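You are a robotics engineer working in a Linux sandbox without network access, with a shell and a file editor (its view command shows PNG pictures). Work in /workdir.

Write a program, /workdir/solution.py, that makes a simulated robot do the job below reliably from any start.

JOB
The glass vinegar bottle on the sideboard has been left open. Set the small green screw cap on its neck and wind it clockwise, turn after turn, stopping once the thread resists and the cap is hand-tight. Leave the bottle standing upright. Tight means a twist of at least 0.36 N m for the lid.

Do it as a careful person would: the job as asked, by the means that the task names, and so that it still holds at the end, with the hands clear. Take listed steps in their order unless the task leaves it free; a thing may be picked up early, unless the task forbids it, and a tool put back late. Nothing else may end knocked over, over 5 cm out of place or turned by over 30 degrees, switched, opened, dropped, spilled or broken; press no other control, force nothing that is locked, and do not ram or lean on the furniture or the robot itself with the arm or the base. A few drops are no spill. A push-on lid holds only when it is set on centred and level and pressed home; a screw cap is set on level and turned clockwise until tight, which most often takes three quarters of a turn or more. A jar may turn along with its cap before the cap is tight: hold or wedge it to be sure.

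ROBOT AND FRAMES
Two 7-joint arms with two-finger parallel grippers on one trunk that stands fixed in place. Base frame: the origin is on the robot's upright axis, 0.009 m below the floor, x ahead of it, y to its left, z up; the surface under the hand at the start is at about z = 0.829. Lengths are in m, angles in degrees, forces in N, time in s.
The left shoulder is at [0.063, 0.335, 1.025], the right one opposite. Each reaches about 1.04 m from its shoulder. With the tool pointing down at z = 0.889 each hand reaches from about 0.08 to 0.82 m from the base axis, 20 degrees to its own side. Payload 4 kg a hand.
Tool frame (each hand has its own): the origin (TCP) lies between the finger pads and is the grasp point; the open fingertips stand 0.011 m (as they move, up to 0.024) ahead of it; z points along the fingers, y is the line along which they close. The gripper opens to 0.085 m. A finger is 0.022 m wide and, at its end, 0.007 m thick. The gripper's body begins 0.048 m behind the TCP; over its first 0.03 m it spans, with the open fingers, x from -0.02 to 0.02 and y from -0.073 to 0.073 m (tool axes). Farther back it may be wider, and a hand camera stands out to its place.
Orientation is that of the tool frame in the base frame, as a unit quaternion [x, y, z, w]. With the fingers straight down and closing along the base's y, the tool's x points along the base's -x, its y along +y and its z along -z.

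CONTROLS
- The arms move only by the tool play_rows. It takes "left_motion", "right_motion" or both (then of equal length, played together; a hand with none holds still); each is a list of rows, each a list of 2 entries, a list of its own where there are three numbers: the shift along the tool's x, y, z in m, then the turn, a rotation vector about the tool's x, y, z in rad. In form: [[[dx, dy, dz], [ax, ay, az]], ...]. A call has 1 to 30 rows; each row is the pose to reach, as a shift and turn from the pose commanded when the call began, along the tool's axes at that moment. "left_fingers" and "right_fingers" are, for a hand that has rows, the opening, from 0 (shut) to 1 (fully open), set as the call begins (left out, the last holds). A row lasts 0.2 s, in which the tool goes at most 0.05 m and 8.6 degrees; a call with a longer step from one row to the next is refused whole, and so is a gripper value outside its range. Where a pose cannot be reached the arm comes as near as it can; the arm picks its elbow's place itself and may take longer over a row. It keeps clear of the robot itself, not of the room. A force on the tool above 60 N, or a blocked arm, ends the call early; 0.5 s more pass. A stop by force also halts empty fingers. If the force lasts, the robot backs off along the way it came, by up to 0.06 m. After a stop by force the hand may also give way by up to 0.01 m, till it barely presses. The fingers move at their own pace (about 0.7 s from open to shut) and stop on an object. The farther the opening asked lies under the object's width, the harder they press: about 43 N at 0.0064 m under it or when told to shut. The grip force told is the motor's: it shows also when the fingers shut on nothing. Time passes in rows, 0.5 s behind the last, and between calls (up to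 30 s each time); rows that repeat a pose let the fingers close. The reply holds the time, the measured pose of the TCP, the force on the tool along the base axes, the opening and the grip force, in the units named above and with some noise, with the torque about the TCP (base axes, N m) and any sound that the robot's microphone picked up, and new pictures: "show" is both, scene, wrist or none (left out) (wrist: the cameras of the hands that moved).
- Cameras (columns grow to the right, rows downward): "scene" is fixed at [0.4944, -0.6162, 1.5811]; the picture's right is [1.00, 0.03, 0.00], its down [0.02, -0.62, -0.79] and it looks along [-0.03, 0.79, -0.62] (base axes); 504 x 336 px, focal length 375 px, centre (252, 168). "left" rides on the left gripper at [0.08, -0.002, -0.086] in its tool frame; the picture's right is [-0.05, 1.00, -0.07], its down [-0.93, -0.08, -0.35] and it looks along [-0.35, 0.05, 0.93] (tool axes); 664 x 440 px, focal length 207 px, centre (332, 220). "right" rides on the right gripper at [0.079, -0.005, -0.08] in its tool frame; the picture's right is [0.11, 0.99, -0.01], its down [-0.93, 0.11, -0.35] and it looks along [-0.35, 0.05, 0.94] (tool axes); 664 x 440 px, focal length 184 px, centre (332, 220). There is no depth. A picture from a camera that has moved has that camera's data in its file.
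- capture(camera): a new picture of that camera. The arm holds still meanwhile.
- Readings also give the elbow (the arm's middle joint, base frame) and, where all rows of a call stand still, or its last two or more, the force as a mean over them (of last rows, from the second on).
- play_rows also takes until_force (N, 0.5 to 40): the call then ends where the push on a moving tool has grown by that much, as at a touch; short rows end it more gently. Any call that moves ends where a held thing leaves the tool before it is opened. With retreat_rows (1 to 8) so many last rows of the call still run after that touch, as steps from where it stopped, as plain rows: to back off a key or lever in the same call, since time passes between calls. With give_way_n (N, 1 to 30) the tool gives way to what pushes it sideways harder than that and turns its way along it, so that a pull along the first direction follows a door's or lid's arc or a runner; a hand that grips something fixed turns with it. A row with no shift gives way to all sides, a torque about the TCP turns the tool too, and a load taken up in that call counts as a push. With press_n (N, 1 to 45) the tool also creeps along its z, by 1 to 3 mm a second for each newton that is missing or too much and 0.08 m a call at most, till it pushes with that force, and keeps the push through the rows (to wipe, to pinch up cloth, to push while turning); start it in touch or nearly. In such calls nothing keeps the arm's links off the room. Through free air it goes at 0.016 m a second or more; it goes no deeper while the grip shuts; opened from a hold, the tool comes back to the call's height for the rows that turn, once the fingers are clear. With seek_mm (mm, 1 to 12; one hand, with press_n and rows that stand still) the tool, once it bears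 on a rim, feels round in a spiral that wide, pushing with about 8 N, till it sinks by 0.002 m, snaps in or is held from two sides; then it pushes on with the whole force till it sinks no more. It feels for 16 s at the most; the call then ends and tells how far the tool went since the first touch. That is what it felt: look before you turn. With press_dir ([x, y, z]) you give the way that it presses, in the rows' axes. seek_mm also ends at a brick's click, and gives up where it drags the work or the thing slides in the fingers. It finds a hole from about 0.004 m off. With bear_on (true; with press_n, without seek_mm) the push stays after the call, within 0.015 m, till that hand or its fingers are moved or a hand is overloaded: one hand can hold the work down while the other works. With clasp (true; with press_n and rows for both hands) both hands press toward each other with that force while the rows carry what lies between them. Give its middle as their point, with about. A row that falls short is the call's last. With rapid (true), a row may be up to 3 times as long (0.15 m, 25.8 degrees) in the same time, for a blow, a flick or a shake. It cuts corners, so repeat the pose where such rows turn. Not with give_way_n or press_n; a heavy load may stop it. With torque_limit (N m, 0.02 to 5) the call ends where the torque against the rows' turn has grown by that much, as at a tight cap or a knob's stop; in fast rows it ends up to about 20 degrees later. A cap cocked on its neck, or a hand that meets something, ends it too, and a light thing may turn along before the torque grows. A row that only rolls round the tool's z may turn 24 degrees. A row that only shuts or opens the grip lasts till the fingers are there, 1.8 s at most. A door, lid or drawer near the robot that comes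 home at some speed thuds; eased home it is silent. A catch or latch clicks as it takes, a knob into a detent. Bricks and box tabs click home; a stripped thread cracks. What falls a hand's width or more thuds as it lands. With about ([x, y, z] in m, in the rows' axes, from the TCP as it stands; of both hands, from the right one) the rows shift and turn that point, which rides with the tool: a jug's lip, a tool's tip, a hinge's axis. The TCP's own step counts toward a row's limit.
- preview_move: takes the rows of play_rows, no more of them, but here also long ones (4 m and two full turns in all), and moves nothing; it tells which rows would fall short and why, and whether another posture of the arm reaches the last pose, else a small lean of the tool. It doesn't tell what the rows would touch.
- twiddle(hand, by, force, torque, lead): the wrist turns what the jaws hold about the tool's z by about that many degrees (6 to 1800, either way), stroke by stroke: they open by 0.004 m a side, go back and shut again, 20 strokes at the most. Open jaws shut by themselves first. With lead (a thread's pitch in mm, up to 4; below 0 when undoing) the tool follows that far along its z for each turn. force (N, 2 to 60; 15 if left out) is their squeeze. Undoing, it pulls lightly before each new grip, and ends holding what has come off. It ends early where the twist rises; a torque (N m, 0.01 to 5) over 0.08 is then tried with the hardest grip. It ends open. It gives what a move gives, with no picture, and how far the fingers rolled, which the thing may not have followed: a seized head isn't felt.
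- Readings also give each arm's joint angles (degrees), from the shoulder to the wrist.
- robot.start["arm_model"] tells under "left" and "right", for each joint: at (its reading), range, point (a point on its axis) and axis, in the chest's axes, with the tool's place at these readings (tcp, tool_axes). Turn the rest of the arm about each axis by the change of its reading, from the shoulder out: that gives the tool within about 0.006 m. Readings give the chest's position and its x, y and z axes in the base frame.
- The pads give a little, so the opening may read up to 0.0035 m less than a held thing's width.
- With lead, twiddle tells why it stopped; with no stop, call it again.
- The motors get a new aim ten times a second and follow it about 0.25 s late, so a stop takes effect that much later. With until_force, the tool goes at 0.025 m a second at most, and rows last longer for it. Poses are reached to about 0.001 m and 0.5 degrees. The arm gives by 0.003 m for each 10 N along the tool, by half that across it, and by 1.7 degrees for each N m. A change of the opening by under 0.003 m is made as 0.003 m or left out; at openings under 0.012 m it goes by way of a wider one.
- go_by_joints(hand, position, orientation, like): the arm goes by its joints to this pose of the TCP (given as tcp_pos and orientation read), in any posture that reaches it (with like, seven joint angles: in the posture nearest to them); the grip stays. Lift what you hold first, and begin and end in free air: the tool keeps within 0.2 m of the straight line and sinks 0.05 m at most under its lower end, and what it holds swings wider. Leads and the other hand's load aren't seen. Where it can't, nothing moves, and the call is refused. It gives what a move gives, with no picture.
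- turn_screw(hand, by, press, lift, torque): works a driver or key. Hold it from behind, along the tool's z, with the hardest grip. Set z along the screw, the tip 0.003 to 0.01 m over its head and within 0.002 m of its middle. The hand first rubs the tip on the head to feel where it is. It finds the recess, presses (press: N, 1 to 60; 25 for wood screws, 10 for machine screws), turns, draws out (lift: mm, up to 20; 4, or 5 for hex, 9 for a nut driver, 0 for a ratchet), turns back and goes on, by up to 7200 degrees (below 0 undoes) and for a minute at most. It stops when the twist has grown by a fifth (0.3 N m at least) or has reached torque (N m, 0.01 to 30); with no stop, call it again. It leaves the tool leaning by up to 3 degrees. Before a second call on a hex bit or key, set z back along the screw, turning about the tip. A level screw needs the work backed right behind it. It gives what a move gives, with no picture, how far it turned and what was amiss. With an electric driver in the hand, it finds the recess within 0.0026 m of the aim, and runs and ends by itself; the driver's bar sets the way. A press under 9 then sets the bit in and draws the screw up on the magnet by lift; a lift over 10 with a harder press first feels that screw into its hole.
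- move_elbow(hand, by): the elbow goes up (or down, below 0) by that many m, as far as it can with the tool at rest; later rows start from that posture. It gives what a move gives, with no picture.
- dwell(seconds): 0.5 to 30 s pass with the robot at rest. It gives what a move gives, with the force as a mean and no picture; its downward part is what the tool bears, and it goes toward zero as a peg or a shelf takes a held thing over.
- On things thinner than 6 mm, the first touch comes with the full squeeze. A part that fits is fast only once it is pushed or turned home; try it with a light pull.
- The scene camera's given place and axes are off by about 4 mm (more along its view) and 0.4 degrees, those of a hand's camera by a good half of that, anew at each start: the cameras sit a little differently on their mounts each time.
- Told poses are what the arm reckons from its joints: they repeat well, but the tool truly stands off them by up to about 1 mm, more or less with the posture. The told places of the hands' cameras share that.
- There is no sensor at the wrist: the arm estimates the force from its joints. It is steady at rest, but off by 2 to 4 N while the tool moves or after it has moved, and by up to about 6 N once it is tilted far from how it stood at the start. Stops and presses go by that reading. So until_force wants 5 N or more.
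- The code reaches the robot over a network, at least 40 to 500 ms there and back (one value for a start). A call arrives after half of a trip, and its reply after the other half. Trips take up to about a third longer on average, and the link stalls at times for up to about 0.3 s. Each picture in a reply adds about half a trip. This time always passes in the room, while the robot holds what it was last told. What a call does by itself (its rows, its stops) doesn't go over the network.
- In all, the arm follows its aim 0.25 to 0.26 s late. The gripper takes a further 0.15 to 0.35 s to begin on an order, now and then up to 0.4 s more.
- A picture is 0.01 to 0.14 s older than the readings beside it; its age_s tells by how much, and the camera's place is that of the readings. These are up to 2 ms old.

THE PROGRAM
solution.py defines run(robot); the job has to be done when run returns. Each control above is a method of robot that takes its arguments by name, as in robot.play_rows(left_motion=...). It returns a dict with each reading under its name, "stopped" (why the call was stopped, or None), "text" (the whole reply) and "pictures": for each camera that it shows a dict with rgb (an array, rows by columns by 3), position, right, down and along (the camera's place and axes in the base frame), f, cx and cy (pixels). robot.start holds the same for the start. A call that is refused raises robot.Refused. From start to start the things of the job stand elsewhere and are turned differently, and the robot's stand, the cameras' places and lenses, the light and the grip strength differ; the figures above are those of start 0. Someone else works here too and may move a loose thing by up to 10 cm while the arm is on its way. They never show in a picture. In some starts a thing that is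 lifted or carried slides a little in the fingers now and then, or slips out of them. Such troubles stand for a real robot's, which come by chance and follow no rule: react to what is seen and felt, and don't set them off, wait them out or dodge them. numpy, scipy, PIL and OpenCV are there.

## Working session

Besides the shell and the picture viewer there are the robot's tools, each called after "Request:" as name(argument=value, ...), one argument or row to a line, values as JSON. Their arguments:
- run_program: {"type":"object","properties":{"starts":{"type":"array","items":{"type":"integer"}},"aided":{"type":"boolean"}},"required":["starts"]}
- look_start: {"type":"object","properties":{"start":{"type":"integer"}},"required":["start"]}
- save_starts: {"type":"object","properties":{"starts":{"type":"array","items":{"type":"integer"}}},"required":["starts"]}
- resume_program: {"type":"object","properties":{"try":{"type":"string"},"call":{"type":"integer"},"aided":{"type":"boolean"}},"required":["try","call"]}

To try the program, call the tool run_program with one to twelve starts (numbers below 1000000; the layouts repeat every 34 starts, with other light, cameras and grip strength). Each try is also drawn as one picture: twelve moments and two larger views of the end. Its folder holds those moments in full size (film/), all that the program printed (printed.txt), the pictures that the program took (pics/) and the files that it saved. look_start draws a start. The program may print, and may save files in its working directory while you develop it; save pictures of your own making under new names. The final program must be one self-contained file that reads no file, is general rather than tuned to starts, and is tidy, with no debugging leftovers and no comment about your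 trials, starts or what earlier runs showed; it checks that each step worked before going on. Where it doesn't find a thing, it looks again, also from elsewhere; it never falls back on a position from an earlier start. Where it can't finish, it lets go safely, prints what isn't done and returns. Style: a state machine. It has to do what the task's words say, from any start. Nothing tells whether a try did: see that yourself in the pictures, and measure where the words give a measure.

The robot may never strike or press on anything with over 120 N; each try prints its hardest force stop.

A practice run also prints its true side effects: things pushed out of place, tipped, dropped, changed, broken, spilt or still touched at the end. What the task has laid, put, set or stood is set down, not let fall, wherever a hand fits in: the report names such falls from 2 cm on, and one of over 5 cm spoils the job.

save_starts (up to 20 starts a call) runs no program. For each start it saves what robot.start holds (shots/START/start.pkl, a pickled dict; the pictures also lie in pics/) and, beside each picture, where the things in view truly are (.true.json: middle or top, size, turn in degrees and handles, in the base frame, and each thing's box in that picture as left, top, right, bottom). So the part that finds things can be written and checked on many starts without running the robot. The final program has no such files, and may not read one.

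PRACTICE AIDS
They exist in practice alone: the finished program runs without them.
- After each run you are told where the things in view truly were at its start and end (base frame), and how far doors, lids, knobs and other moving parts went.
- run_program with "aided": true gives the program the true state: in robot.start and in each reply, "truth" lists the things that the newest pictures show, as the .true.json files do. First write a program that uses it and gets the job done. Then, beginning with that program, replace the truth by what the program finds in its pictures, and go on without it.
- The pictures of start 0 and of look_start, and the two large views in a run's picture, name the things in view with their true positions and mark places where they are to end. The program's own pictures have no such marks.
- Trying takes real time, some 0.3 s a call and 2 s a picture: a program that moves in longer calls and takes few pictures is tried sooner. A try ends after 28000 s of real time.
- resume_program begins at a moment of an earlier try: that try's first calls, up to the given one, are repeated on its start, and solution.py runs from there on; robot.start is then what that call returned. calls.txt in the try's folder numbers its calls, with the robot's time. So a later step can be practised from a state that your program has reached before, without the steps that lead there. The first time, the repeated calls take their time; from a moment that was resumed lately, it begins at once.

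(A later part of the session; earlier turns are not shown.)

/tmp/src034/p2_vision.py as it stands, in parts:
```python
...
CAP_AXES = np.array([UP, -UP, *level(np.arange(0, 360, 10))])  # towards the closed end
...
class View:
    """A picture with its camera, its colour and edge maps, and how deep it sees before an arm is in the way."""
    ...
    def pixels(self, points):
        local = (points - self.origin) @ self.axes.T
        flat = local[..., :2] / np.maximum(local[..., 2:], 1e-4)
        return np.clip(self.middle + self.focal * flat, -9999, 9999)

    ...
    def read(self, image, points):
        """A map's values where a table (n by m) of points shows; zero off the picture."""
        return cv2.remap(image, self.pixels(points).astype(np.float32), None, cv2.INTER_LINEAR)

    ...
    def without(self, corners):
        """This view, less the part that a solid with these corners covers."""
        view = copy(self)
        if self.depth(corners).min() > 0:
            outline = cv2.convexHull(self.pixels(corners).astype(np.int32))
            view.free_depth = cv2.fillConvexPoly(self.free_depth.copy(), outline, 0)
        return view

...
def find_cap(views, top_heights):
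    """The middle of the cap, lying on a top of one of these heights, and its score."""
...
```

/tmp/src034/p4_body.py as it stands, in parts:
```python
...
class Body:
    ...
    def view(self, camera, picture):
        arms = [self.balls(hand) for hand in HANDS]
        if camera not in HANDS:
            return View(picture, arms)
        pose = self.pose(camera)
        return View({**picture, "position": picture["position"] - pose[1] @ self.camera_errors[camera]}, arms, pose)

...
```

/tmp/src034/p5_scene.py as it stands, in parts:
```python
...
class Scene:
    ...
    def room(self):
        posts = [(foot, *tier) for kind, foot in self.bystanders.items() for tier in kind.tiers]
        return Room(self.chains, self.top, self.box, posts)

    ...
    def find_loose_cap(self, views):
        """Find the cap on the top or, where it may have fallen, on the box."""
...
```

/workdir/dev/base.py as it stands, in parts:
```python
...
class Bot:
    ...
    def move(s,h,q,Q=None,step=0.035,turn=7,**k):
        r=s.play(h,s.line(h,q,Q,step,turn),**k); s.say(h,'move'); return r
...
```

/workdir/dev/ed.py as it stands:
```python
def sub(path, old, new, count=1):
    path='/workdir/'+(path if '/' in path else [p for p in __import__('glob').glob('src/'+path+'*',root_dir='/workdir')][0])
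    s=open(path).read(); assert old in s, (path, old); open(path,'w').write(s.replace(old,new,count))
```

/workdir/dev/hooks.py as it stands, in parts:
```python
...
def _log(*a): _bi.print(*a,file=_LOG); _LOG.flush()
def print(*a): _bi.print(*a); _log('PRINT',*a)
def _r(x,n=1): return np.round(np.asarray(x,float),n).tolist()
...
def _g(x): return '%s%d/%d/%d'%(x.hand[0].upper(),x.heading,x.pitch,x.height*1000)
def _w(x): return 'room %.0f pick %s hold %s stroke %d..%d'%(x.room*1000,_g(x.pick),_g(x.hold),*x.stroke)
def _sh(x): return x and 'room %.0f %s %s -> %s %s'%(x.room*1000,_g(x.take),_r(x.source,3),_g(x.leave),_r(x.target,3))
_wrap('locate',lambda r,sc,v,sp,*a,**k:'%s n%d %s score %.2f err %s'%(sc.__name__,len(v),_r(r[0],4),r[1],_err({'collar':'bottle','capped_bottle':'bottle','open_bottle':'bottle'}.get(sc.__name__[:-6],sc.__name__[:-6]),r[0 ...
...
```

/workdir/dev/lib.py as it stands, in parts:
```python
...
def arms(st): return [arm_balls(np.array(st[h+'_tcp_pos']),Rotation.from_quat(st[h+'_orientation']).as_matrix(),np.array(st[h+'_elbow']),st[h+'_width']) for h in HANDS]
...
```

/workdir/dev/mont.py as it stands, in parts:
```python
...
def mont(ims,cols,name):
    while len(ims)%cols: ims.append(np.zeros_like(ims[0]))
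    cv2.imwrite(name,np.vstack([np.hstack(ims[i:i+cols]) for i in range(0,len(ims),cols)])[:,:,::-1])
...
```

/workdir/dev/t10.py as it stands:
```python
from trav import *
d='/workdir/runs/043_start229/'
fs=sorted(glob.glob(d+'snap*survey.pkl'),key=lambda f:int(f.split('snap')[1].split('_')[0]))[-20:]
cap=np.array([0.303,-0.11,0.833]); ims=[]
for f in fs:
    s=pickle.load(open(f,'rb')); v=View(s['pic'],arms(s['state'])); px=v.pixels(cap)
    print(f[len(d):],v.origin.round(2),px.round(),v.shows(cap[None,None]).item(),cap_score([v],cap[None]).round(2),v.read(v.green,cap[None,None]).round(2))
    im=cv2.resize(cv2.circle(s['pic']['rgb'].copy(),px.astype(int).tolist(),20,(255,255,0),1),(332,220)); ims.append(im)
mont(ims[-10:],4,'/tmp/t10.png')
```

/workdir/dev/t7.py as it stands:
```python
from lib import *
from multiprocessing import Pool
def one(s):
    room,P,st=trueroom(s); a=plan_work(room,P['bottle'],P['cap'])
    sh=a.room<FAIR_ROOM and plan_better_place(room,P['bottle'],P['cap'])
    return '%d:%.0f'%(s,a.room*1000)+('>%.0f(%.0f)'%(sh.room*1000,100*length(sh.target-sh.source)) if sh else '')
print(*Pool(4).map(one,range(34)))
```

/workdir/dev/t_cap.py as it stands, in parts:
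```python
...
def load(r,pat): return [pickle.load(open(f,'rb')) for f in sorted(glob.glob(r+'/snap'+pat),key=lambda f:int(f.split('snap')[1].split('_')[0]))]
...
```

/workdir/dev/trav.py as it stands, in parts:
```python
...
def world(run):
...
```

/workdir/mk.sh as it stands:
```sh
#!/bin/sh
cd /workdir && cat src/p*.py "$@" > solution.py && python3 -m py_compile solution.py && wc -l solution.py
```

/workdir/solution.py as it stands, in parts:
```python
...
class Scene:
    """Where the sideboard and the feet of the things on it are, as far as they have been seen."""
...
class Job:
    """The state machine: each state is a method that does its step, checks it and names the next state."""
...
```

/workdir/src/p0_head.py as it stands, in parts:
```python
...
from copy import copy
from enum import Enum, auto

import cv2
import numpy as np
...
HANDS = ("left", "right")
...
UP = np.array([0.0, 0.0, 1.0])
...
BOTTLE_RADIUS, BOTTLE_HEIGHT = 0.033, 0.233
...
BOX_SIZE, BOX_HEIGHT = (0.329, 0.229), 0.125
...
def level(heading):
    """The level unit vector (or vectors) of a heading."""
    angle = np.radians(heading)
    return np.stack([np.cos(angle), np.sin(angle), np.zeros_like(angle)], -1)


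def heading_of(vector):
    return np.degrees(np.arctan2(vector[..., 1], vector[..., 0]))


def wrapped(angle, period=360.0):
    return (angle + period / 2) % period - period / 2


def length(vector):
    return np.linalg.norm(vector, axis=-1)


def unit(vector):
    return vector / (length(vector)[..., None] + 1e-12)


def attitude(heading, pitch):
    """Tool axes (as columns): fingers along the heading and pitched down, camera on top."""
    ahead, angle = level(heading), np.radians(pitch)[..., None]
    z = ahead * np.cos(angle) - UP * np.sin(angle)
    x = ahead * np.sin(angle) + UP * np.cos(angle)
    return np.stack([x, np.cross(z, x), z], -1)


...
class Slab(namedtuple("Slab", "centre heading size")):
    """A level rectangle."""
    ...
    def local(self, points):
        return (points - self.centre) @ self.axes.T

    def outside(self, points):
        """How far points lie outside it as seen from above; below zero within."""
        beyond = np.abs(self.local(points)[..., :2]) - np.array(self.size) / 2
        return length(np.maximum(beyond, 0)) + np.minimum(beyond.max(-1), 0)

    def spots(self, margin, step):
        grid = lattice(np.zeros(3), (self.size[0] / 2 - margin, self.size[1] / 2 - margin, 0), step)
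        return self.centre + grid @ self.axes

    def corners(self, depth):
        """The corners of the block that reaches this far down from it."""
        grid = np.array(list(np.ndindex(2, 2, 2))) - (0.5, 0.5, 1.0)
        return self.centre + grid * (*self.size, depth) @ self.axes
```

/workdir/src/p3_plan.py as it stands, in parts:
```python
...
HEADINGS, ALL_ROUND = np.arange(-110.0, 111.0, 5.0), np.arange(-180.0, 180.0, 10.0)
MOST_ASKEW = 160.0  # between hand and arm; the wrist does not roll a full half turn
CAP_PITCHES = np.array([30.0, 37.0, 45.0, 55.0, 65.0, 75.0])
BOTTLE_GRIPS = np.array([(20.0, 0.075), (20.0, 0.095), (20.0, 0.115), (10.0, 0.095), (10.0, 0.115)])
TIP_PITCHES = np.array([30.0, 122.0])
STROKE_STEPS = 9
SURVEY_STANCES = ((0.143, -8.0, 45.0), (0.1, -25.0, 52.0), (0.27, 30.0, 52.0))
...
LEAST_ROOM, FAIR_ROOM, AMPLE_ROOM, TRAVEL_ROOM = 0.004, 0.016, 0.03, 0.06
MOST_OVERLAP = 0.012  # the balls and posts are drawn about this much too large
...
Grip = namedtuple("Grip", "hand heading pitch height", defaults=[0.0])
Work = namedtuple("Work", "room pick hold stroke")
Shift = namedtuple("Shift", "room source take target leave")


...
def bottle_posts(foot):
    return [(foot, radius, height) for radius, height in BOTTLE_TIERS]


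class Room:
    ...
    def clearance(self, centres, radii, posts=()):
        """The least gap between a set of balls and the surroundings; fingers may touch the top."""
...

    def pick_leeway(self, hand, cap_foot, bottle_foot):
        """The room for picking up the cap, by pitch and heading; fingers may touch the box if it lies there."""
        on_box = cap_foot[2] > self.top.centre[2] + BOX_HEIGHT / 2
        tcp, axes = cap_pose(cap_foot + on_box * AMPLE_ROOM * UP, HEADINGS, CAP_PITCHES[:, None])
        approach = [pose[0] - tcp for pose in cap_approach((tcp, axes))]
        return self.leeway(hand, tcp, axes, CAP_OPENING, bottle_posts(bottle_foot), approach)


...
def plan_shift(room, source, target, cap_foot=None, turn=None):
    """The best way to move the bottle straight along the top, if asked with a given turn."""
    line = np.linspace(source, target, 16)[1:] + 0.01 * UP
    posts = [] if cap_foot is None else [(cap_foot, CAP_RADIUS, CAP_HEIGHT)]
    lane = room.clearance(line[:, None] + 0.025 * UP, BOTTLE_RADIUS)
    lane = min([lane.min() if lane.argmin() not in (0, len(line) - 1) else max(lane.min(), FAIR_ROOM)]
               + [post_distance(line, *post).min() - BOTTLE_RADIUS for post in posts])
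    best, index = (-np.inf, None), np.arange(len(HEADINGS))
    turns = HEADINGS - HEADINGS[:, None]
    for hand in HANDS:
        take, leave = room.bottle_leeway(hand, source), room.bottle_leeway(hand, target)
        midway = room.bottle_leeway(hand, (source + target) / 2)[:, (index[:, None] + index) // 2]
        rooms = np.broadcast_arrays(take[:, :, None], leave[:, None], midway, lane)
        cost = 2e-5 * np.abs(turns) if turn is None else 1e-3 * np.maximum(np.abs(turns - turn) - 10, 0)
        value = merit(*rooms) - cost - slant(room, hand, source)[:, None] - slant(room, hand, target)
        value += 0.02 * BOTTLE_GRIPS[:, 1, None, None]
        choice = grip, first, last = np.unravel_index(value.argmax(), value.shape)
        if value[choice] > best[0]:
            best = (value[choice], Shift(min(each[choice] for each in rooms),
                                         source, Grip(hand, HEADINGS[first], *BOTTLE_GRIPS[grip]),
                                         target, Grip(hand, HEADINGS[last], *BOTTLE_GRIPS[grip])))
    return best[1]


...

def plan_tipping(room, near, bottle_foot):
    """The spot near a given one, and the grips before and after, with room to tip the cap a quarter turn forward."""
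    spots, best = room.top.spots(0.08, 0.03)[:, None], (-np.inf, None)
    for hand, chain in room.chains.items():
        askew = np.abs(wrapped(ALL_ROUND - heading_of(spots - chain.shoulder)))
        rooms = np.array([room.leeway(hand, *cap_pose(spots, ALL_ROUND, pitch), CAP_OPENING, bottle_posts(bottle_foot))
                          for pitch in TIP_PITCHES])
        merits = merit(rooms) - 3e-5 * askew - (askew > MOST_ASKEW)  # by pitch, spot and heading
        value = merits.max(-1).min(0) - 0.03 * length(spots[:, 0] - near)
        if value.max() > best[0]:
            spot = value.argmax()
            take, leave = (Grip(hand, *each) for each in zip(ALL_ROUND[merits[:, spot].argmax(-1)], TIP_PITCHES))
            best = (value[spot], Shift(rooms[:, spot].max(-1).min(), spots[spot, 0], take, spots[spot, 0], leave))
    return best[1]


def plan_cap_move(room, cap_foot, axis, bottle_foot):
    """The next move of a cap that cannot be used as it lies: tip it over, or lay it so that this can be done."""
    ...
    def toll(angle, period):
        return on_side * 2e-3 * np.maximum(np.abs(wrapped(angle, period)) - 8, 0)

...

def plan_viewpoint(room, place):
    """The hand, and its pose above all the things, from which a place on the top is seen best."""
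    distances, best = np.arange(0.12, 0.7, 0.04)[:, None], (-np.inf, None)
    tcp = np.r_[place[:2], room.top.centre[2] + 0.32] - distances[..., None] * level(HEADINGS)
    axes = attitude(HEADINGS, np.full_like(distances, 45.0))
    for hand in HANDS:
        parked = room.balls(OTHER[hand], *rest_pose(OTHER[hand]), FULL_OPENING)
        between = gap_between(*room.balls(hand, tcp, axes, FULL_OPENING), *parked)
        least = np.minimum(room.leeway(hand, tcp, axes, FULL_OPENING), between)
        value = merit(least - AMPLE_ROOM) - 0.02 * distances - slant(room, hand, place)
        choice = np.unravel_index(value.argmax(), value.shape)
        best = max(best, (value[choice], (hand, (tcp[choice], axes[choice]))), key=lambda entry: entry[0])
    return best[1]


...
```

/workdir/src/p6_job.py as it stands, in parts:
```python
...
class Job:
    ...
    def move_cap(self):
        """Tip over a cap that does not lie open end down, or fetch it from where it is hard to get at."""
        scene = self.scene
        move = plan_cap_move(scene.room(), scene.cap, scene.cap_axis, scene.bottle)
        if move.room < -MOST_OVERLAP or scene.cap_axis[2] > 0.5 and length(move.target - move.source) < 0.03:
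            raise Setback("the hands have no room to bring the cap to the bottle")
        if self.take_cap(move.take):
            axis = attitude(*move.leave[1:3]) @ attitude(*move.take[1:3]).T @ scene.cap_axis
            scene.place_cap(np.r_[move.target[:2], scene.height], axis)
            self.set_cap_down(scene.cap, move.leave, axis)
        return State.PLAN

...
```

```bash
cd /workdir/dev; sed -i 's/snap\*survey.pkl/snap*.pkl/' t10.py; python3 t10.py
```

```text
snap99_scene_rest.pkl [0.59 0.17 1.87] [257.  98.] 1.0 [0.14] [[0.08]]
snap100_right_rest.pkl [ 0.45 -0.14  1.37] [331. 348.] 1.0 [0.53] [[0.21]]
snap101_right_rest.pkl [ 0.45 -0.34  1.37] [262. 369.] 1.0 [0.] [[-0.04]]
snap102_left_rest.pkl [0.45 0.14 1.36] [434. 350.] 1.0 [0.] [[-0.03]]
snap103_left_rest.pkl [0.45 0.34 1.36] [510. 404.] 0.0 [0.] [[0.01]]
snap104_left_rest.pkl [ 0.39 -0.03  1.25] [379. 294.] 1.0 [0.] [[0.01]]
snap105_left_rest.pkl [0.53 0.23 1.25] [525. 406.] 0.0 [0.] [[0.04]]
snap106_right_rest.pkl [0.44 0.1  1.26] [383. 448.] 0.0 [0.] [[0.]]
snap107_left_rest.pkl [ 0.42 -0.06  1.25] [378. 326.] 1.0 [0.01] [[0.05]]
snap108_right_rest.pkl [ 0.36 -0.51  1.26] [144. 304.] 1.0 [0.59] [[0.54]]
snap109_scene_rest.pkl [0.59 0.17 1.87] [257.  98.] 1.0 [0.14] [[0.08]]
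snap110_left_rest.pkl [0.46 0.1  1.36] [420. 294.] 0.0 [0.] [[-0.06]]
snap111_left_rest.pkl [0.45 0.34 1.36] [512. 406.] 0.0 [0.] [[0.02]]
snap112_right_rest.pkl [ 0.46 -0.09  1.37] [332. 319.] 1.0 [0.4] [[0.19]]
snap113_right_rest.pkl [ 0.45 -0.34  1.37] [263. 368.] 1.0 [0.] [[-0.05]]
snap114_left_rest.pkl [ 0.39 -0.03  1.25] [380. 293.] 1.0 [0.] [[-0.01]]
snap115_left_rest.pkl [0.53 0.23 1.25] [525. 405.] 0.0 [0.] [[0.05]]
snap116_right_rest.pkl [0.44 0.1  1.26] [383. 448.] 0.0 [0.] [[0.]]
snap117_left_rest.pkl [ 0.42 -0.06  1.25] [377. 325.] 1.0 [0.01] [[0.04]]
snap118_right_rest.pkl [ 0.36 -0.51  1.26] [145. 303.] 1.0 [0.59] [[0.54]]
```

View /tmp/t10.png

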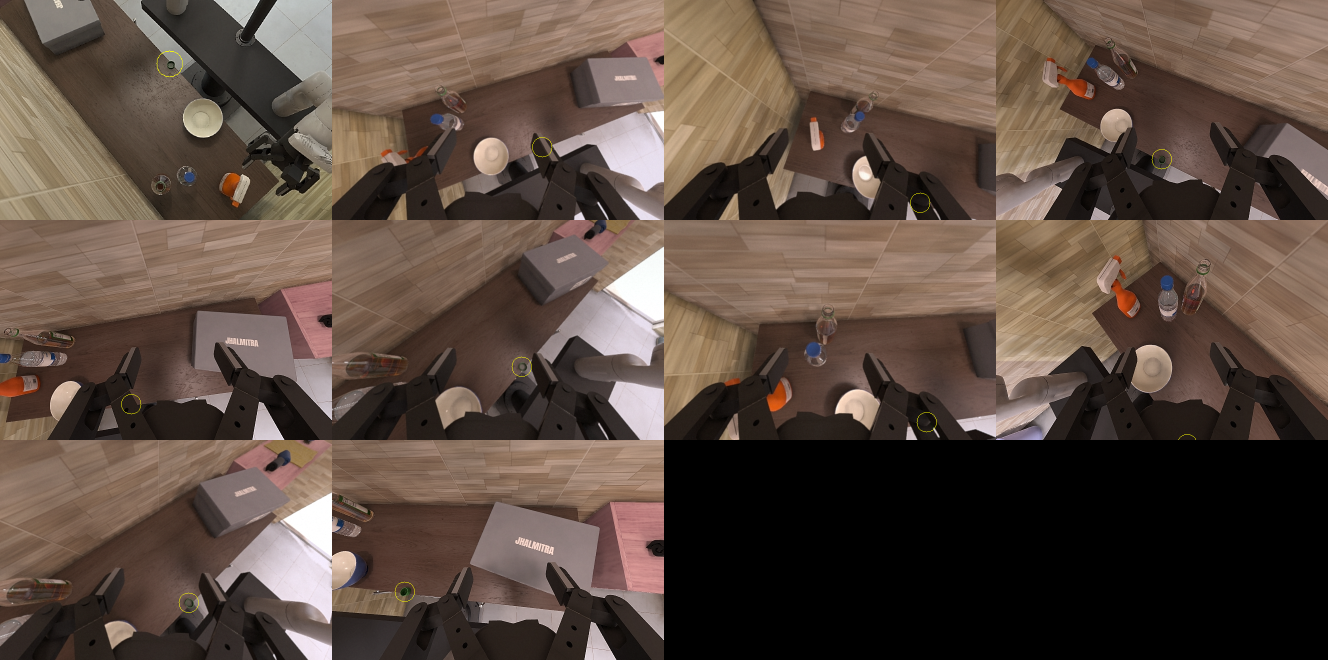

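```bash
cd /workdir/dev; cat > t11.py <<'E'
from trav import *
d='/workdir/runs/043_start229/'
cap=np.array([0.303,-0.11,0.833]); ims=[];gs=[]
for n in (109,112,114,117,118):
    f=glob.glob(d+'snap%d_*'%n)[0]
    s=pickle.load(open(f,'rb')); v=View(s['pic'],arms(s['state'])); x,y=v.pixels(cap).astype(int)
    ims.append(cv2.resize(s['pic']['rgb'][y-25:y+25,x-25:x+25],(250,250),interpolation=cv2.INTER_NEAREST))
    g=np.clip(v.green[y-25:y+25,x-25:x+25]/0.3,0,1)*255
    gs.append(cv2.resize(np.dstack([g]*3).astype(np.uint8),(250,250),interpolation=cv2.INTER_NEAREST)); print(s['pic']['rgb'][y,x],v.green[y-25:y+25,x-25:x+25].max())
mont(ims+gs,5,'/tmp/t10.png')
E
python3 t11.py
```

```text
[54 59 45] 0.2943362
[42 45 32] 0.47956026
[111  98  91] 0.17162761
[92 84 75] 0.3435324
[23 41 16] 0.77500457
```

View /tmp/t10.png

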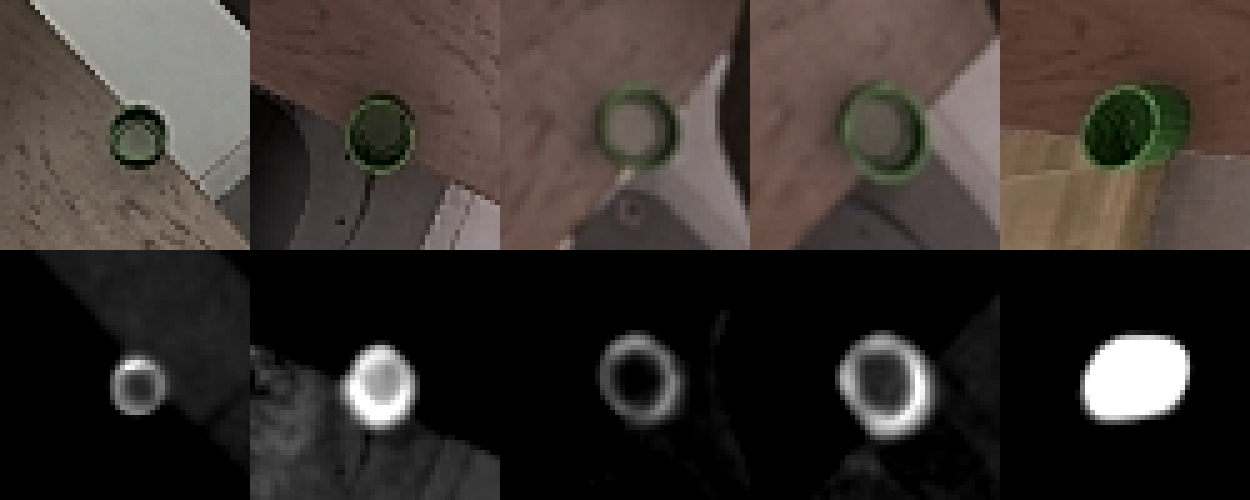

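```bash
cd /workdir/dev; grep -h "find_cap n1 " ../runs/0[234]*/log.txt | sed 's/.*score \([0-9.-]*\).*/\1/' | sort | uniq -c | tr '\n' ' '; echo; cat > t12.py <<'E'
from trav import *
import os
from multiprocessing import Pool
def one(d):
    try: b,sc=world(os.path.basename(d))
    except Exception: return []
    out=[]
    for f in glob.glob(d+'/snap*_rest.pkl')[:14]:
        s=pickle.load(open(f,'rb')); T=s['truth']
        if 'cap' not in T or 'bottle' not in T: continue
        v=View(s['pic'],arms(s['state'])); cap=np.array(T['cap']['centre']); foot=np.r_[T['bottle']['centre'][:2],sc.height]
        v=v.without(sc.box.corners(BOX_HEIGHT)); r=[]
        for w in (v,v.without(Slab(foot+BOTTLE_HEIGHT*UP,0.,(.066,.066)).corners(BOTTLE_HEIGHT))):
            c,score=find_cap([w.without(Slab(cap+.02*UP,0.,(.08,.08)).corners(.03))],[sc.height])
            r.append(score if score>0 and sc.top.outside(c)<.01 else 0)
        out.append((*r,f[14:]))
    return out
R=sum(Pool(4).map(one,sorted(glob.glob('/workdir/runs/03[23]*')+glob.glob('/workdir/runs/023*'))),[])
A=np.array([r[:2] for r in R]); print(len(R),(A>.35).sum(0),(A>.2).sum(0)); print([r for r in R if r[1]>.2][:10])
E
python3 t12.py
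```

```text
      1 0.35       1 0.41       3 0.44       1 0.47       2 0.48       2 0.49       2 0.50       4 0.51       2 0.52       5 0.53       4 0.54       7 0.55       2 0.56       4 0.57       6 0.58     502 0.59 
189 [33  0] [80  0]
[]
```

```bash
cd /workdir/dev; python3 - <<'E'
from ed import sub
sub('p5','''        return None if self.capped or self.find_loose_cap(views) else "the cap"
''','''        return None if self.capped or self.find_loose_cap(views) or self.glimpse_cap(views) else "the cap"
''')
sub('p5','''    def find_top(self, views):''','''    def glimpse_cap(self, views):
        """Find a cap whose colour is lost in glare in most views, by any one view less the bottle's green label."""
        bottle = Slab(self.bottle + BOTTLE_HEIGHT * UP, 0.0, (2 * BOTTLE_RADIUS,) * 2).corners(BOTTLE_HEIGHT)
        return any(self.find_loose_cap([view.without(bottle)]) for view in reversed(views))

    def find_top(self, views):''')
sub('p6','SETBACK_EFFORT = 130, 40, 8','SETBACK_EFFORT = 200, 40, 8')
E
cat > t3.py <<'E'
from trav import *
from multiprocessing import Pool
import os
def one(a):
    run,seed=a; b,sc=world(run); room=sc.room(); rng=np.random.default_rng(seed)
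    c0=np.array(eval(re.findall(r'find_cap n1 (\[[^]]*\])',open('../runs/'+run+'/log.txt').read())[0]))
    sp=sc.top.spots(.02,.01); sp=sp[(room.clearance(sp[:,None]+.01*UP,.016,bottle_posts(sc.bottle))>0)]
    w=np.exp(-(length(sp-(.75*c0+.25*sc.bottle))/.11)**2)
    cap=sp[rng.choice(len(sp),p=w/w.sum())]; ax=-UP if seed%2==0 else level(rng.uniform(0,360)); out=[]
    for k in range(8):
        if ax[2]>.5 and max(room.pick_leeway(h,cap,sc.bottle).max() for h in HANDS)>0: return run,seed,k,out
        m=plan_cap_move(room,cap,ax,sc.bottle); out.append('%.0f %s>%s %.2f'%(m.room*1000,g(m.take)[:-2],g(m.leave)[:-2],length(m.target-cap)))
        if m.room<-MOST_OVERLAP: return run,seed,-1,out+[str(sc.top.local(cap)[:2].round(2)),str(cap[:2].round(2))]
        ax=attitude(*m.leave[1:3])@attitude(*m.take[1:3]).T@ax; ax=np.sign(ax[2])*UP if abs(ax[2])>.5 else unit(ax*(1,1,0)); cap=m.target
    return run,seed,9,out
runs=[os.path.basename(d) for d in sorted(glob.glob('../runs/032*')+glob.glob('../runs/033*'))]
R=Pool(4).map(one,[(r,8*i+k) for i,r in enumerate(runs) for k in range(8)])
for p,n in ((0,'inverted'),(1,'side')): print(n,dict(zip(*[x.tolist() for x in np.unique([r[2] for r in R if r[1]%2==p],return_counts=True)])))
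print('rooms',np.percentile([float(o.split()[0]) for r in R if 0<r[2]<9 for o in r[3]],(5,25,50)),'carry',np.mean([sum(float(o.split()[-1]) for o in r[3]) for r in R if 0<r[2]<9]))
if len(sys.argv)>1:
  for r in [r for r in R if r[2]>4][:4]+[r for r in R if r[2]<0][:5]+[r for r in R if r[2]==3][:5]: print(r[0][9:],r[1]%2,r[2],r[3][:5])
E
python3 t3.py v
```

```text
inverted {2: 12, 3: 35, 4: 21, 5: 3, 9: 9}
side {-1: 2, 1: 23, 2: 42, 3: 7, 4: 2, 9: 4}
rooms [11. 27. 32.] carry 0.029103448275862073
107 0 5 ['37 R0/30>R-180/122 0.02', '28 R5/45>R45/45 0.00', '27 L-45/45>L10/45 0.00', '28 R10/45>R45/45 0.00', '33 R-30/30>R-180/122 0.00']
128 1 9 ['6 L-25/45>L35/45 0.07', '31 R20/45>R20/45 0.00', '31 R20/45>R20/45 0.00', '31 R20/45>R20/45 0.00', '31 R20/45>R20/45 0.00']
135 0 5 ['34 L-45/30>L100/122 0.02', '21 L5/65>L-75/65 0.00', '37 L-65/30>L-90/30 0.00', '29 L-10/65>L-50/65 0.00', '33 L-40/30>L100/122 0.00']
140 0 9 ['13 L50/75>L-10/75 0.08', '30 L-40/30>L130/122 0.00', '26 L-45/55>L-25/55 0.00', '7 L-110/75>L-5/75 0.00', '22 L-20/65>L-15/65 0.00']
132 1 -1 ['-37 R20/55>R75/55 0.17', '[ 0.04 -0.17]', '[ 0.95 -0.21]']
135 1 -1 ['-22 L-110/37>L0/37 0.12', '[-0.19 -0.04]', '[ 0.69 -0.11]']
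107 1 3 ['18 L15/30>L-40/30 0.01', '33 R50/37>R5/37 0.00', '35 L5/30>L-130/122 0.00']
127 0 3 ['36 R-15/30>R70/122 0.01', '38 L-25/45>L-95/45 0.00', '37 R-15/30>R70/122 0.00']
127 0 3 ['15 L0/30>L-110/122 0.07', '33 R-15/37>R80/37 0.00', '32 L-5/30>L-110/122 0.00']
127 0 3 ['37 R-30/30>R40/122 0.01', '37 R35/65>R-25/65 0.00', '37 R-25/30>R40/122 0.00']
128 0 3 ['31 L-20/30>L50/122 0.02', '37 L45/65>L-15/65 0.00', '22 L-5/30>L50/122 0.00']
```

```bash
cd /workdir/dev; python3 - <<'E'
from ed import sub
p='/workdir/src/p3_plan.py'; s=open(p).read()
a=s.index('def plan_tipping'); b=s.index('def plan_viewpoint')
s=s[:a]+'''def grip_tolls(room, hand, pitch, spots, bottle_foot):
    """What tight or askew grips on the cap cost, counted in moves, by spot and heading."""
    rooms = room.pick_leeway(hand, spots[:, None], bottle_foot, ALL_ROUND, pitch)
    tolls = np.interp(rooms, (-MOST_OVERLAP, LEAST_ROOM, FAIR_ROOM, AMPLE_ROOM), (10.0, 1.2, 0.3, 0.0), left=np.inf)
    askew = np.abs(wrapped(ALL_ROUND - heading_of(spots[:, None] - room.chains[hand].shoulder)))
    return np.where(askew < MOST_ASKEW, tolls + 1e-3 * askew, np.inf)


def plan_cap_move(room, cap_foot, axis, bottle_foot):
    """The first of the fewest moves that leave the cap open end down where the hands get at it, or None."""
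    spots = room.top.spots(0.08, 0.04)
    spots = np.r_[[cap_foot], spots[np.argsort(length(spots - cap_foot))[:100]]]
    tolls = {(hand, pitch): grip_tolls(room, hand, pitch, spots, bottle_foot)
             for hand in HANDS for _, pitch in MOVE_PITCHES}
    detours = np.r_[np.inf, length(spots[1:] - cap_foot) + 3 * np.maximum(room.top.outside(spots[1:]) + 0.15, 0)]
    to_come = np.full((len(CAP_AXES), len(spots)), np.inf)  # the least cost known, by how and where the cap lies
    to_come[0] = np.mean([np.minimum(toll.min(-1), 2) for toll in tolls.values()], 0)
    mismatch = np.interp(CAP_AXES @ axis, (0.96, 1.0), (0.8, 0.0), left=np.inf)
    best = (np.inf, None)
    for _, hand, pitches, square in product(range(MOST_MOVES), HANDS, MOVE_PITCHES, SQUARE_AXES):
        held = square @ attitude(0.0, pitches[0])
        before, after = ((attitude(ALL_ROUND, pitch) @ held @ CAP_AXES.T).argmax(-1) for pitch in pitches)
        leave = tolls[hand, pitches[1]] + detours[:, None] + to_come[after].T
        take = tolls[hand, pitches[0]] + 1 + leave.min()
        np.minimum.at(to_come, before, take.T)
        now = take[0] + mismatch[before]
        if now.min() < best[0]:
            spot, last = np.unravel_index(leave.argmin(), leave.shape)
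            best = (now.min(), CapMove(Grip(hand, ALL_ROUND[now.argmin()], pitches[0]),
                                       spots[spot], Grip(hand, ALL_ROUND[last], pitches[1])))
    return best[1]


'''+s[b:]
open(p,'w').write(s)
sub('p0','from enum import Enum, auto\n','from enum import Enum, auto\nfrom itertools import product\n')
sub('p3','''TIP_PITCHES = np.array([30.0, 122.0])
''','''MOVE_PITCHES = [*zip(CAP_PITCHES, CAP_PITCHES), (30.0, 122.0)]  # the last pair tips the cap a quarter turn forward
SQUARE_AXES = np.r_[np.eye(3), -np.eye(3)]  # how the cap may lie before a hand that is to take it
MOST_MOVES = 4
''')
sub('p3','''Shift = namedtuple("Shift", "room source take target leave")
''','''Shift = namedtuple("Shift", "room take target leave")
CapMove = namedtuple("CapMove", "take target leave")
''')
sub('p3','''                                         source, Grip(hand, HEADINGS[first], *BOTTLE_GRIPS[grip]),''','''                                         Grip(hand, HEADINGS[first], *BOTTLE_GRIPS[grip]),''')
sub('p3','''    def pick_leeway(self, hand, cap_foot, bottle_foot):''','''    def pick_leeway(self, hand, cap_foot, bottle_foot, headings=HEADINGS, pitches=CAP_PITCHES[:, None]):''')
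sub('p3','''        on_box = cap_foot[2] > self''','''        on_box = cap_foot[..., 2:] > self''')
sub('p3','''AMPLE_ROOM * UP, HEADINGS, CAP_PITCHES[:, None])''','''AMPLE_ROOM * UP, headings, pitches)''')
sub('p6','''        if move.room < -MOST_OVERLAP or scene.cap_axis[2] > 0.5 and length(move.target - move.source) < 0.03:''','''        if not move or scene.cap_axis[2] > 0.5 and length(move.target - scene.cap) < 0.03:''')
s=open('t3.py').read()
s=s.replace("m=plan_cap_move(room,cap,ax,sc.bottle); out.append('%.0f %s>%s %.2f'%(m.room*1000,g(m.take)[:-2],g(m.leave)[:-2],length(m.target-cap)))\n        if m.room<-MOST_OVERLAP:","m=plan_cap_move(room,cap,ax,sc.bottle)\n        if m: out.append('%.0f %s>%s %.2f'%(1000*min(room.pick_leeway(q.hand,f,sc.bottle,q.heading,q.pitch) for q,f in((m.take,cap),(m.leave,m.target))),g(m.take)[:-2],g(m.leave)[:-2],length(m.target-cap)))\n        else:")
open('t3.py','w').write(s)
s=open('hooks.py').read()
s=s.replace("'room %.0f %s %s -> %s %s'%(x.room*1000,_g(x.take),_r(x.source,3),","'room %.0f %s -> %s %s'%(getattr(x,'room',0)*1000,_g(x.take),")
open('hooks.py','w').write(s)
E
sed -i 's/sh.source/P["bottle"]/' t7.py; grep -n "\.source" ../src/*; time python3 t3.py v
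```

```text
inverted {2: 70, 3: 9, 4: 1}
side {-1: 2, 1: 28, 2: 50}
rooms [ 8. 28. 32.] carry 0.1476582278481013
132 1 -1 ['[ 0.04 -0.17]', '[ 0.95 -0.21]']
135 1 -1 ['[-0.19 -0.04]', '[ 0.69 -0.11]']
133 0 3 ['-5 R-140/75>R20/75 0.12', '37 R-40/30>R-90/122 0.09', '31 L-90/30>L80/122 0.00']
140 0 3 ['19 L50/75>L20/75 0.09', '9 L-40/30>L-30/122 0.06', '30 L-30/30>L110/122 0.04']
140 0 3 ['14 L120/45>L-30/45 0.11', '9 L-40/30>L-30/122 0.06', '30 L-30/30>L110/122 0.04']
138 0 3 ['29 R30/45>R0/45 0.17', '8 R0/30>R-90/122 0.08', '36 L-90/30>L100/122 0.06']
147 0 3 ['32 L70/45>L-20/45 0.14', '32 L-30/30>L-30/122 0.14', '22 L-30/30>L-10/122 0.06']
real	3m56.167s
user	7m29.471s
sys	0m13.198s
```

```bash
cd /workdir; ./mk.sh; awk 'length>120' solution.py; grep -n "def glimpse_cap\|def grip_tolls\|def plan_cap_move\|def stops_along\|np.median(twists)\|MOST_EFFORT, \|plan_tipping\|TIP_PITCHES" solution.py; python3 -m pyflakes solution.py 2>&1 | head; cat > dev/flip.py <<'E'

# Make the program take the cap for upturned until its first or second tipping, so that it has to right it again.
_FL=[True]; _fc=Scene.follow_cap
def _fc2(s,v):
    if _FL[0]: s.cap_axis=-s.cap_axis
    try: return _fc(s,v)
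    finally:
        if _FL[0]: s.cap_axis=-s.cap_axis
Scene.follow_cap=_fc2
_sd=Job.set_cap_down; _MC=[0]
def _sd2(s,*a):
    _MC[0]+=1
    if _MC[0]==2 and _FL[0]: _FL[0]=False; s.scene.cap_axis=UP; _log('FLIP OFF')
    return _sd(s,*a)
Job.set_cap_down=_sd2
_ns=Job.note_setback
def _ns2(s,*a):
    _FL[0]=False
    return _ns(s,*a)
Job.note_setback=_ns2
E
./mk.sh dev/hooks.py dev/flip.py
```

```text
1637 solution.py
783:def grip_tolls(room, hand, pitch, spots, bottle_foot):
791:def plan_cap_move(room, cap_foot, axis, bottle_foot):
862:    def stops_along(self, first, last):
1101:    def glimpse_cap(self, views):
1158:MOST_EFFORT, SPARE_EFFORT, SETBACK_EFFORT = 200, 40, 8  # in states run; the spare is for leaving things safe
1561:            self.twist = twists[-1] if twists[-1] > AIMED_TWIST else np.median(twists)
python3.13: No module named pyflakes
1737 solution.py
```

Request:
run_program(
  starts=[205,211,217,223,229,235,241,247],
  aided=true,
)

```text
start 205: the program ran to its end; ended at 493 s after 267 calls; force stops 0; side effects: none; picture: runs/044_start205/film.png
truly, at the start (base frame, m): condiment bottle middle [0.867, -0.036, 0.934], turned -110.0 degrees; box lid middle [0.545, -0.365, 0.925], turned -130.0 degrees; shoe box middle [0.545, -0.365, 0.878], turned -130.0 degrees
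truly, at the end (base frame, m): condiment bottle middle [0.867, -0.036, 0.934], turned -109.0 degrees; box lid middle [0.545, -0.365, 0.925], turned -130.0 degrees; shoe box middle [0.545, -0.365, 0.878], turned -130.0 degrees
truly, parts that move: top sideboard drawer slides from 0 (shut) to 308 (open) mm: 0 at the start, 0 to 0 on the way, 0 at the end; middle sideboard drawer slides from 0 (shut) to 308 (open) mm: 0 at the start, 0 to 0 on the way, 0 at the end
The cap is wound on by 276 degrees, to a twist of 0.63 N m.

start 211: the program ran to its end; ended at 391 s after 240 calls; force stops 0; side effects: none; picture: runs/044_start211/film.png
truly, at the start (base frame, m): condiment bottle middle [0.674, 0.16, 0.938], turned -18.0 degrees; lid middle [0.572, 0.275, 1.031], turned 39.0 degrees; cereal bowl middle [0.385, 0.209, 0.855], turned 72.0 degrees; small spray bottle trigger middle [0.528, 0.435, 1.002], turned to -0.0 degrees (shut 0.0, open 20.0); water bottle middle [0.572, 0.275, 0.928], turned 39.0 degrees; lid middle [0.481, -0.198, 0.83], turned 84.0 degrees; small spray bottle middle [0.512, 0.409, 0.934], turned -122.0 degrees
truly, at the end (base frame, m): condiment bottle middle [0.671, 0.159, 0.938], turned -26.0 degrees; lid middle [0.572, 0.275, 1.031], turned 39.0 degrees; small spray bottle trigger middle [0.528, 0.435, 1.002], turned to -0.0 degrees (shut 0.0, open 20.0); box lid middle [0.493, -0.485, 0.928], turned -78.0 degrees; lid middle [0.671, 0.159, 1.049], turned -141.0 degrees; small spray bottle middle [0.512, 0.409, 0.934], turned -122.0 degrees; water bottle middle [0.572, 0.275, 0.928], turned 39.0 degrees; shoe box middle [0.493, -0.485, 0.882], turned -78.0 degrees; cereal bowl middle [0.385, 0.209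, 0.855], turned 72.0 degrees
truly, parts that move: small spray bottle trigger turns from 0 (shut) to 20 (open) degrees: -0 at the start, -0 to -0 on the way, -0 at the end
MOVE_CAP: the left arm stopped (left hand): the held thing left the tool; the commanded pose is now the measured one
The cap is wound on by 315 degrees, to a twist of 0.55 N m.

start 217: the program ran to its end; ended at 448 s after 281 calls; force stops 0; side effects: none; picture: runs/044_start217/film.png
truly, at the start (base frame, m): condiment bottle middle [0.904, 0.198, 0.935], turned 126.0 degrees; box lid middle [0.533, -0.225, 0.926], turned -145.0 degrees; shoe box middle [0.533, -0.225, 0.879], turned -145.0 degrees
truly, at the end (base frame, m): condiment bottle middle [0.903, 0.197, 0.935], turned 126.0 degrees; box lid middle [0.533, -0.225, 0.926], turned -145.0 degrees; shoe box middle [0.533, -0.225, 0.879], turned -145.0 degrees
truly, parts that move: top sideboard drawer slides from 0 (shut) to 308 (open) mm: 0 at the start, 0 to 0 on the way, 0 at the end
MOVE_CAP: the right arm stopped (right hand): the held thing left the tool; the commanded pose is now the measured one
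HOLD_BOTTLE: the left arm stopped (left hand): the held thing left the tool; the commanded pose is now the measured one
The cap is wound on by 275 degrees, to a twist of 0.64 N m.

start 223: the program ran to its end; ended at 584 s after 257 calls; force stops 0; side effects: none; picture: runs/044_start223/film.png
truly, at the start (base frame, m): condiment bottle middle [0.593, 0.153, 0.937], turned -88.0 degrees; lid middle [0.506, 0.279, 1.03], turned 71.0 degrees; small spray bottle trigger middle [0.449, 0.437, 1.001], turned to -0.0 degrees (shut 0.0, open 20.0); water bottle middle [0.506, 0.279, 0.927], turned 71.0 degrees; cereal bowl middle [0.34, 0.276, 0.854], turned 34.0 degrees; small spray bottle middle [0.42, 0.427, 0.933], turned -161.0 degrees; lid middle [0.426, -0.195, 0.829], turned 87.0 degrees; box lid middle [0.406, -0.486, 0.928], turned -125.0 degrees
truly, at the end (base frame, m): condiment bottle middle [0.592, 0.153, 0.937], turned -90.0 degrees; lid middle [0.506, 0.279, 1.03], turned 71.0 degrees; lid middle [0.592, 0.153, 1.048], turned 98.0 degrees; box lid middle [0.406, -0.486, 0.928], turned -125.0 degrees; water bottle middle [0.506, 0.279, 0.927], turned 71.0 degrees; small spray bottle middle [0.42, 0.427, 0.933], turned -161.0 degrees; cereal bowl middle [0.34, 0.276, 0.854], turned 34.0 degrees; shoe box middle [0.406, -0.486, 0.881], turned -125.0 degrees
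truly, parts that move: small spray bottle trigger turns from 0 (shut) to 20 (open) degrees: -0 at the start, -0 to -0 on the way, -0 at the end; top sideboard drawer slides from 0 (shut) to 308 (open) mm: 0 at the start, 0 to 0 on the way, 0 at the end; middle sideboard drawer slides from 0 (shut) to 308 (open) mm: 0 at the start, 0 to 0 on the way, 0 at the end
MOVE_CAP: the right arm stopped in row 8 (right hand): the held thing left the tool; the commanded pose is now the measured one
The cap is wound on by 270 degrees, to a twist of 0.65 N m.

start 229: the program ran to its end; ended at 606 s after 343 calls; force stops 0; side effects: none; picture: runs/044_start229/film.png
truly, at the start (base frame, m): condiment bottle middle [0.648, 0.204, 0.94], turned 109.0 degrees; lid middle [0.566, 0.245, 1.034], turned 52.0 degrees; small spray bottle trigger middle [0.509, 0.388, 1.004], turned to -0.0 degrees (shut 0.0, open 20.0); cereal bowl middle [0.376, 0.136, 0.858], turned 141.0 degrees; lid middle [0.49, -0.242, 0.833], turned 87.0 degrees; water bottle middle [0.566, 0.245, 0.93], turned 52.0 degrees; small spray bottle middle [0.48, 0.378, 0.936], turned -161.0 degrees
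truly, at the end (base frame, m): condiment bottle middle [0.649, 0.204, 0.94], turned 100.0 degrees; lid middle [0.566, 0.245, 1.034], turned 52.0 degrees; lid middle [0.649, 0.204, 1.051], turned -5.0 degrees; small spray bottle middle [0.48, 0.378, 0.936], turned -161.0 degrees; water bottle middle [0.566, 0.245, 0.93], turned 52.0 degrees; box lid middle [0.466, -0.589, 0.931], turned -108.0 degrees
truly, parts that move: small spray bottle trigger turns from 0 (shut) to 20 (open) degrees: -0 at the start, -0 to -0 on the way, -0 at the end; top sideboard drawer slides from 0 (shut) to 308 (open) mm: 0 at the start, 0 to 0 on the way, 0 at the end
MOVE_CAP: the right arm stopped in row 9 (right hand): the held thing left the tool; the commanded pose is now the measured one
MOVE_CAP: the left arm stopped (left hand): the held thing left the tool; the commanded pose is now the measured one
MOVE_CAP: the left arm stopped in row 4 (left hand): the held thing left the tool; the commanded pose is now the measured one
The cap is wound on by 335 degrees, to a twist of 0.63 N m.

start 235: the program ran to its end; ended at 566 s after 279 calls; force stops 0; side effects: none; picture: runs/044_start235/film.png
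truly, at the start (base frame, m): condiment bottle middle [0.886, 0.013, 0.942], turned 85.0 degrees; box lid middle [0.501, -0.244, 0.933], turned -149.0 degrees; shoe box middle [0.501, -0.244, 0.886], turned -149.0 degrees
truly, at the end (base frame, m): condiment bottle middle [0.884, 0.012, 0.942], turned 85.0 degrees; box lid middle [0.501, -0.244, 0.933], turned -149.0 degrees; shoe box middle [0.501, -0.244, 0.886], turned -149.0 degrees
MOVE_CAP: the left arm stopped (left hand): the held thing left the tool; the commanded pose is now the measured one
The cap is wound on by 289 degrees, to a twist of 0.75 N m.

start 241: the program ran to its end; ended at 593 s after 326 calls; force stops 0; side effects: none; picture: runs/044_start241/film.png
truly, at the start (base frame, m): condiment bottle middle [0.911, 0.169, 0.93], turned -71.0 degrees; box lid middle [0.556, -0.242, 0.921], turned -138.0 degrees; shoe box middle [0.556, -0.242, 0.874], turned -138.0 degrees
truly, at the end (base frame, m): condiment bottle middle [0.91, 0.168, 0.93], turned -74.0 degrees; box lid middle [0.556, -0.242, 0.921], turned -138.0 degrees; shoe box middle [0.556, -0.242, 0.874], turned -138.0 degrees
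truly, parts that move: top sideboard drawer slides from 0 (shut) to 308 (open) mm: 0 at the start, 0 to 0 on the way, 0 at the end
MOVE_CAP: the right arm stopped (right hand): the held thing left the tool; the commanded pose is now the measured one
MOVE_CAP: the right arm stopped in row 8 (right hand): the held thing left the tool; the commanded pose is now the measured one
MOVE_CAP: the right arm stopped in row 14 (right hand): the held thing left the tool; the commanded pose is now the measured one
The cap is wound on by 294 degrees, to a twist of 0.65 N m.

start 247: the program ran to its end; ended at 1084 s after 569 calls; force stops 0; side effects: pantry vinegar bottle/cap on the floor; picture: runs/044_start247/film.png
truly, at the start (base frame, m): condiment bottle middle [0.896, 0.046, 0.936], turned 133.0 degrees; box lid middle [0.569, -0.29, 0.926], turned -106.0 degrees; shoe box middle [0.569, -0.29, 0.88], turned -106.0 degrees
truly, at the end (base frame, m): condiment bottle middle [0.896, 0.046, 0.936], turned 133.0 degrees; box lid middle [0.569, -0.29, 0.926], turned -106.0 degrees; shoe box middle [0.569, -0.29, 0.88], turned -106.0 degrees
truly, parts that move: top sideboard drawer slides from 0 (shut) to 308 (open) mm: 0 at the start, 0 to 0 on the way, 0 at the end; small spray bottle trigger turns from 0 (shut) to 20 (open) degrees: -0 at the start, -0 to -0 on the way, -0 at the end
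MOVE_CAP: the right arm stopped (right hand): the held thing left the tool; the commanded pose is now the measured one
MOVE_CAP: the left arm stopped in row 12 (left hand): the held thing left the tool; the commanded pose is now the measured one
SURVEY: the cap is not in sight
SURVEY: the cap is not in sight
SURVEY: the cap is not in sight
SURVEY: the cap is not in sight
SURVEY: the cap is not in sight
SURVEY: the cap is not in sight
SURVEY: the cap is not in sight
SURVEY: the cap is not in sight
SURVEY: the cap is not in sight
SURVEY: the cap is not in sight
SURVEY: the cap is not in sight
SURVEY: the cap is not in sight
SURVEY: the cap is not in sight
SURVEY: the cap is not in sight
SURVEY: the cap is not in sight
SURVEY: the cap is not in sight
Not done: the cap is not on the bottle.
```

```bash
cd /workdir; ./mk.sh; cat > dev/picks2.py <<'E'
import glob,re,sys,numpy as np,collections
S=collections.defaultdict(list)
for d in sorted(glob.glob('/workdir/runs/0[234]*')):
    try: L=open(d+'/log.txt').read()
    except: continue
    if d[14:17]<'023': continue
    B=L.split('STATE ')
    for k,b in enumerate(B):
        if b.startswith(('move_cap','pick_cap')) and "_fingers': 0.0" in b:
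            i=b.rindex('\n',0,b.index("_fingers': 0.0")); post=b[i:]
            if b.startswith('pick') and B[k+1].startswith('hold'): post+=B[k+1]
            kind='normal' if b.startswith('pick') else 'tip' if re.search(r'/12\d/',b) else 'relay'
            M=re.findall(r'#(\d+) t(\d+) (\w) \d+ (\{.*\}|) ?(\[[^]]*\]) hd (\S+) p (\S+) w (\S+)',post); M=[m for m in M if m[2]==M[0][2]]
            lost='left the tool' in post
            P=np.array([eval(m[4]) for m in M]); T=np.array([float(m[1]) for m in M]); st=np.linalg.norm(np.diff(P,axis=0),axis=1)
            mv=(st>.012)|(np.abs(np.diff([float(m[6]) for m in M]))>3)
            S[kind].append((lost,st.sum(),np.diff(T)[mv].sum()))
            if lost and d[14:17]=='044': print(d[23:],kind,'#'+M[-1][0],'t %.0f path %.2f'%(T[-1]-T[0],st.sum()),' '.join('%s/%s/%s'%(m[5][:-2],m[6][:-2],m[7]) for m in M))
for k,v in S.items():
    v=np.array(v); print(k,len(v),'lost',v[:,0].sum(),'per m %.2f'%(v[:,0].sum()/v[:,1].sum()),'per s moving %.3f'%(v[:,0].sum()/v[:,2].sum()))
E
python3 dev/picks2.py; dev/sm 044 | cut -c1-220
```

```text
1637 solution.py
211 tip #33 t 4 path 0.07 -49/30/31.2 -49/30/31.2 -43/42/0.0
217 tip #82 t 3 path 0.16 -19/30/31.5 -19/30/31.5 -19/30/0.0
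217 normal #113 t 3 path 0.07 -25/45/31.3 -25/45/31.3 -25/44/0.0
223 tip #37 t 10 path 0.19 -40/30/31.3 -40/30/31.3 -40/30/31.3 -34/37/3.5
229 tip #40 t 22 path 0.38 -40/29/31.2 -40/29/31.2 -39/29/31.2 -31/62/31.2 -36/76/0.0
229 tip #95 t 3 path 0.10 -10/30/31.2 -10/30/31.2 -10/30/0.0
229 tip #125 t 1 path 0.04 39/29/34.4 39/30/0.0
235 tip #55 t 3 path 0.04 -89/29/31.6 -89/29/30.8 -89/29/0.0
241 tip #35 t 6 path 0.09 0/29/31.3 0/29/31.3 -16/45/14.1
241 tip #84 t 13 path 0.25 0/30/31.3 0/30/31.3 -18/49/31.3 -61/73/31.3 -80/57/31.3 -79/58/20.8
241 tip #135 t 8 path 0.16 40/29/31.3 40/29/31.3 70/16/0.0
247 tip #85 t 9 path 0.12 0/30/31.2 0/30/31.2 -19/48/31.2 -59/73/0.0
247 tip #166 t 6 path 0.13 -90/29/31.2 -90/29/31.2 -89/29/31.2 -46/39/0.0
normal 74 lost 9.0 per m 0.28 per s moving 0.012
tip 97 lost 37.0 per m 1.04 per s moving 0.022
relay 25 lost 6.0 per m 0.87 per s moving 0.022
205 L1 surv pc mc mc pc mc mc pc hb sc wind lg rb chec seat [25] ref 2 F9 elb 124 [0.0, 0.63]
211 L7 surv pc mc ch surv mc pc hb sc wind lg rb chec seat [14] ref 1 F8 elb 129 [0.0, 0.42, 0.6, 0.61, 0.55, 0.59, 0.37, 0.61, 0.61, 0.55, 0.48, 0.61, 0.49]
217 L13 surv pc mc mc pc mc ch surv mc pc hb ch surv pc hb sc wind lg rb chec seat [18] ref 0 F8 elb 44 [0.0, 0.64]
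223 L19 surv pc mc ch surv mc mc mc pc hb sc wind lg rb chec seat [20] ref 3 F14 elb 134 [0.0, -0.0, 0.3, 0.6, 0.65]
229 L25 surv pc mc ch surv mc mc mc ch surv pc mc ch surv mc pc hb sc wind lg rb chec seat [19] ref 2 F9 elb 91 [0.0, 0.58, 0.53, 0.57, 0.63]
235 L31 surv pc mc mc ch surv pc mc mc pc hb sc wind lg rb chec seat [17] ref 0 F6 elb 52 [0.0, 0.5, 0.58, 0.55, 0.75]
241 L3 surv pc mc ch pcb surv mc mc ch pcb surv mc mc ch surv mc pc hb sc wind lg rb chec seat [13] ref 2 F6 elb 165 [0.0, 0.51, 0.55, 0.46, 0.54, 0.54, 0.51, 0.51, 0.65]
247 L9 surv pc mc mc pc mc ch surv mc mc mc mc mc ch surv ch surv ch surv ch surv ch surv ch surv ch surv ch surv ch surv ch surv ch surv ch surv ch surv ch surv ch surv ch surv ch surv seat [] ref 3 F8 elb 51 
```

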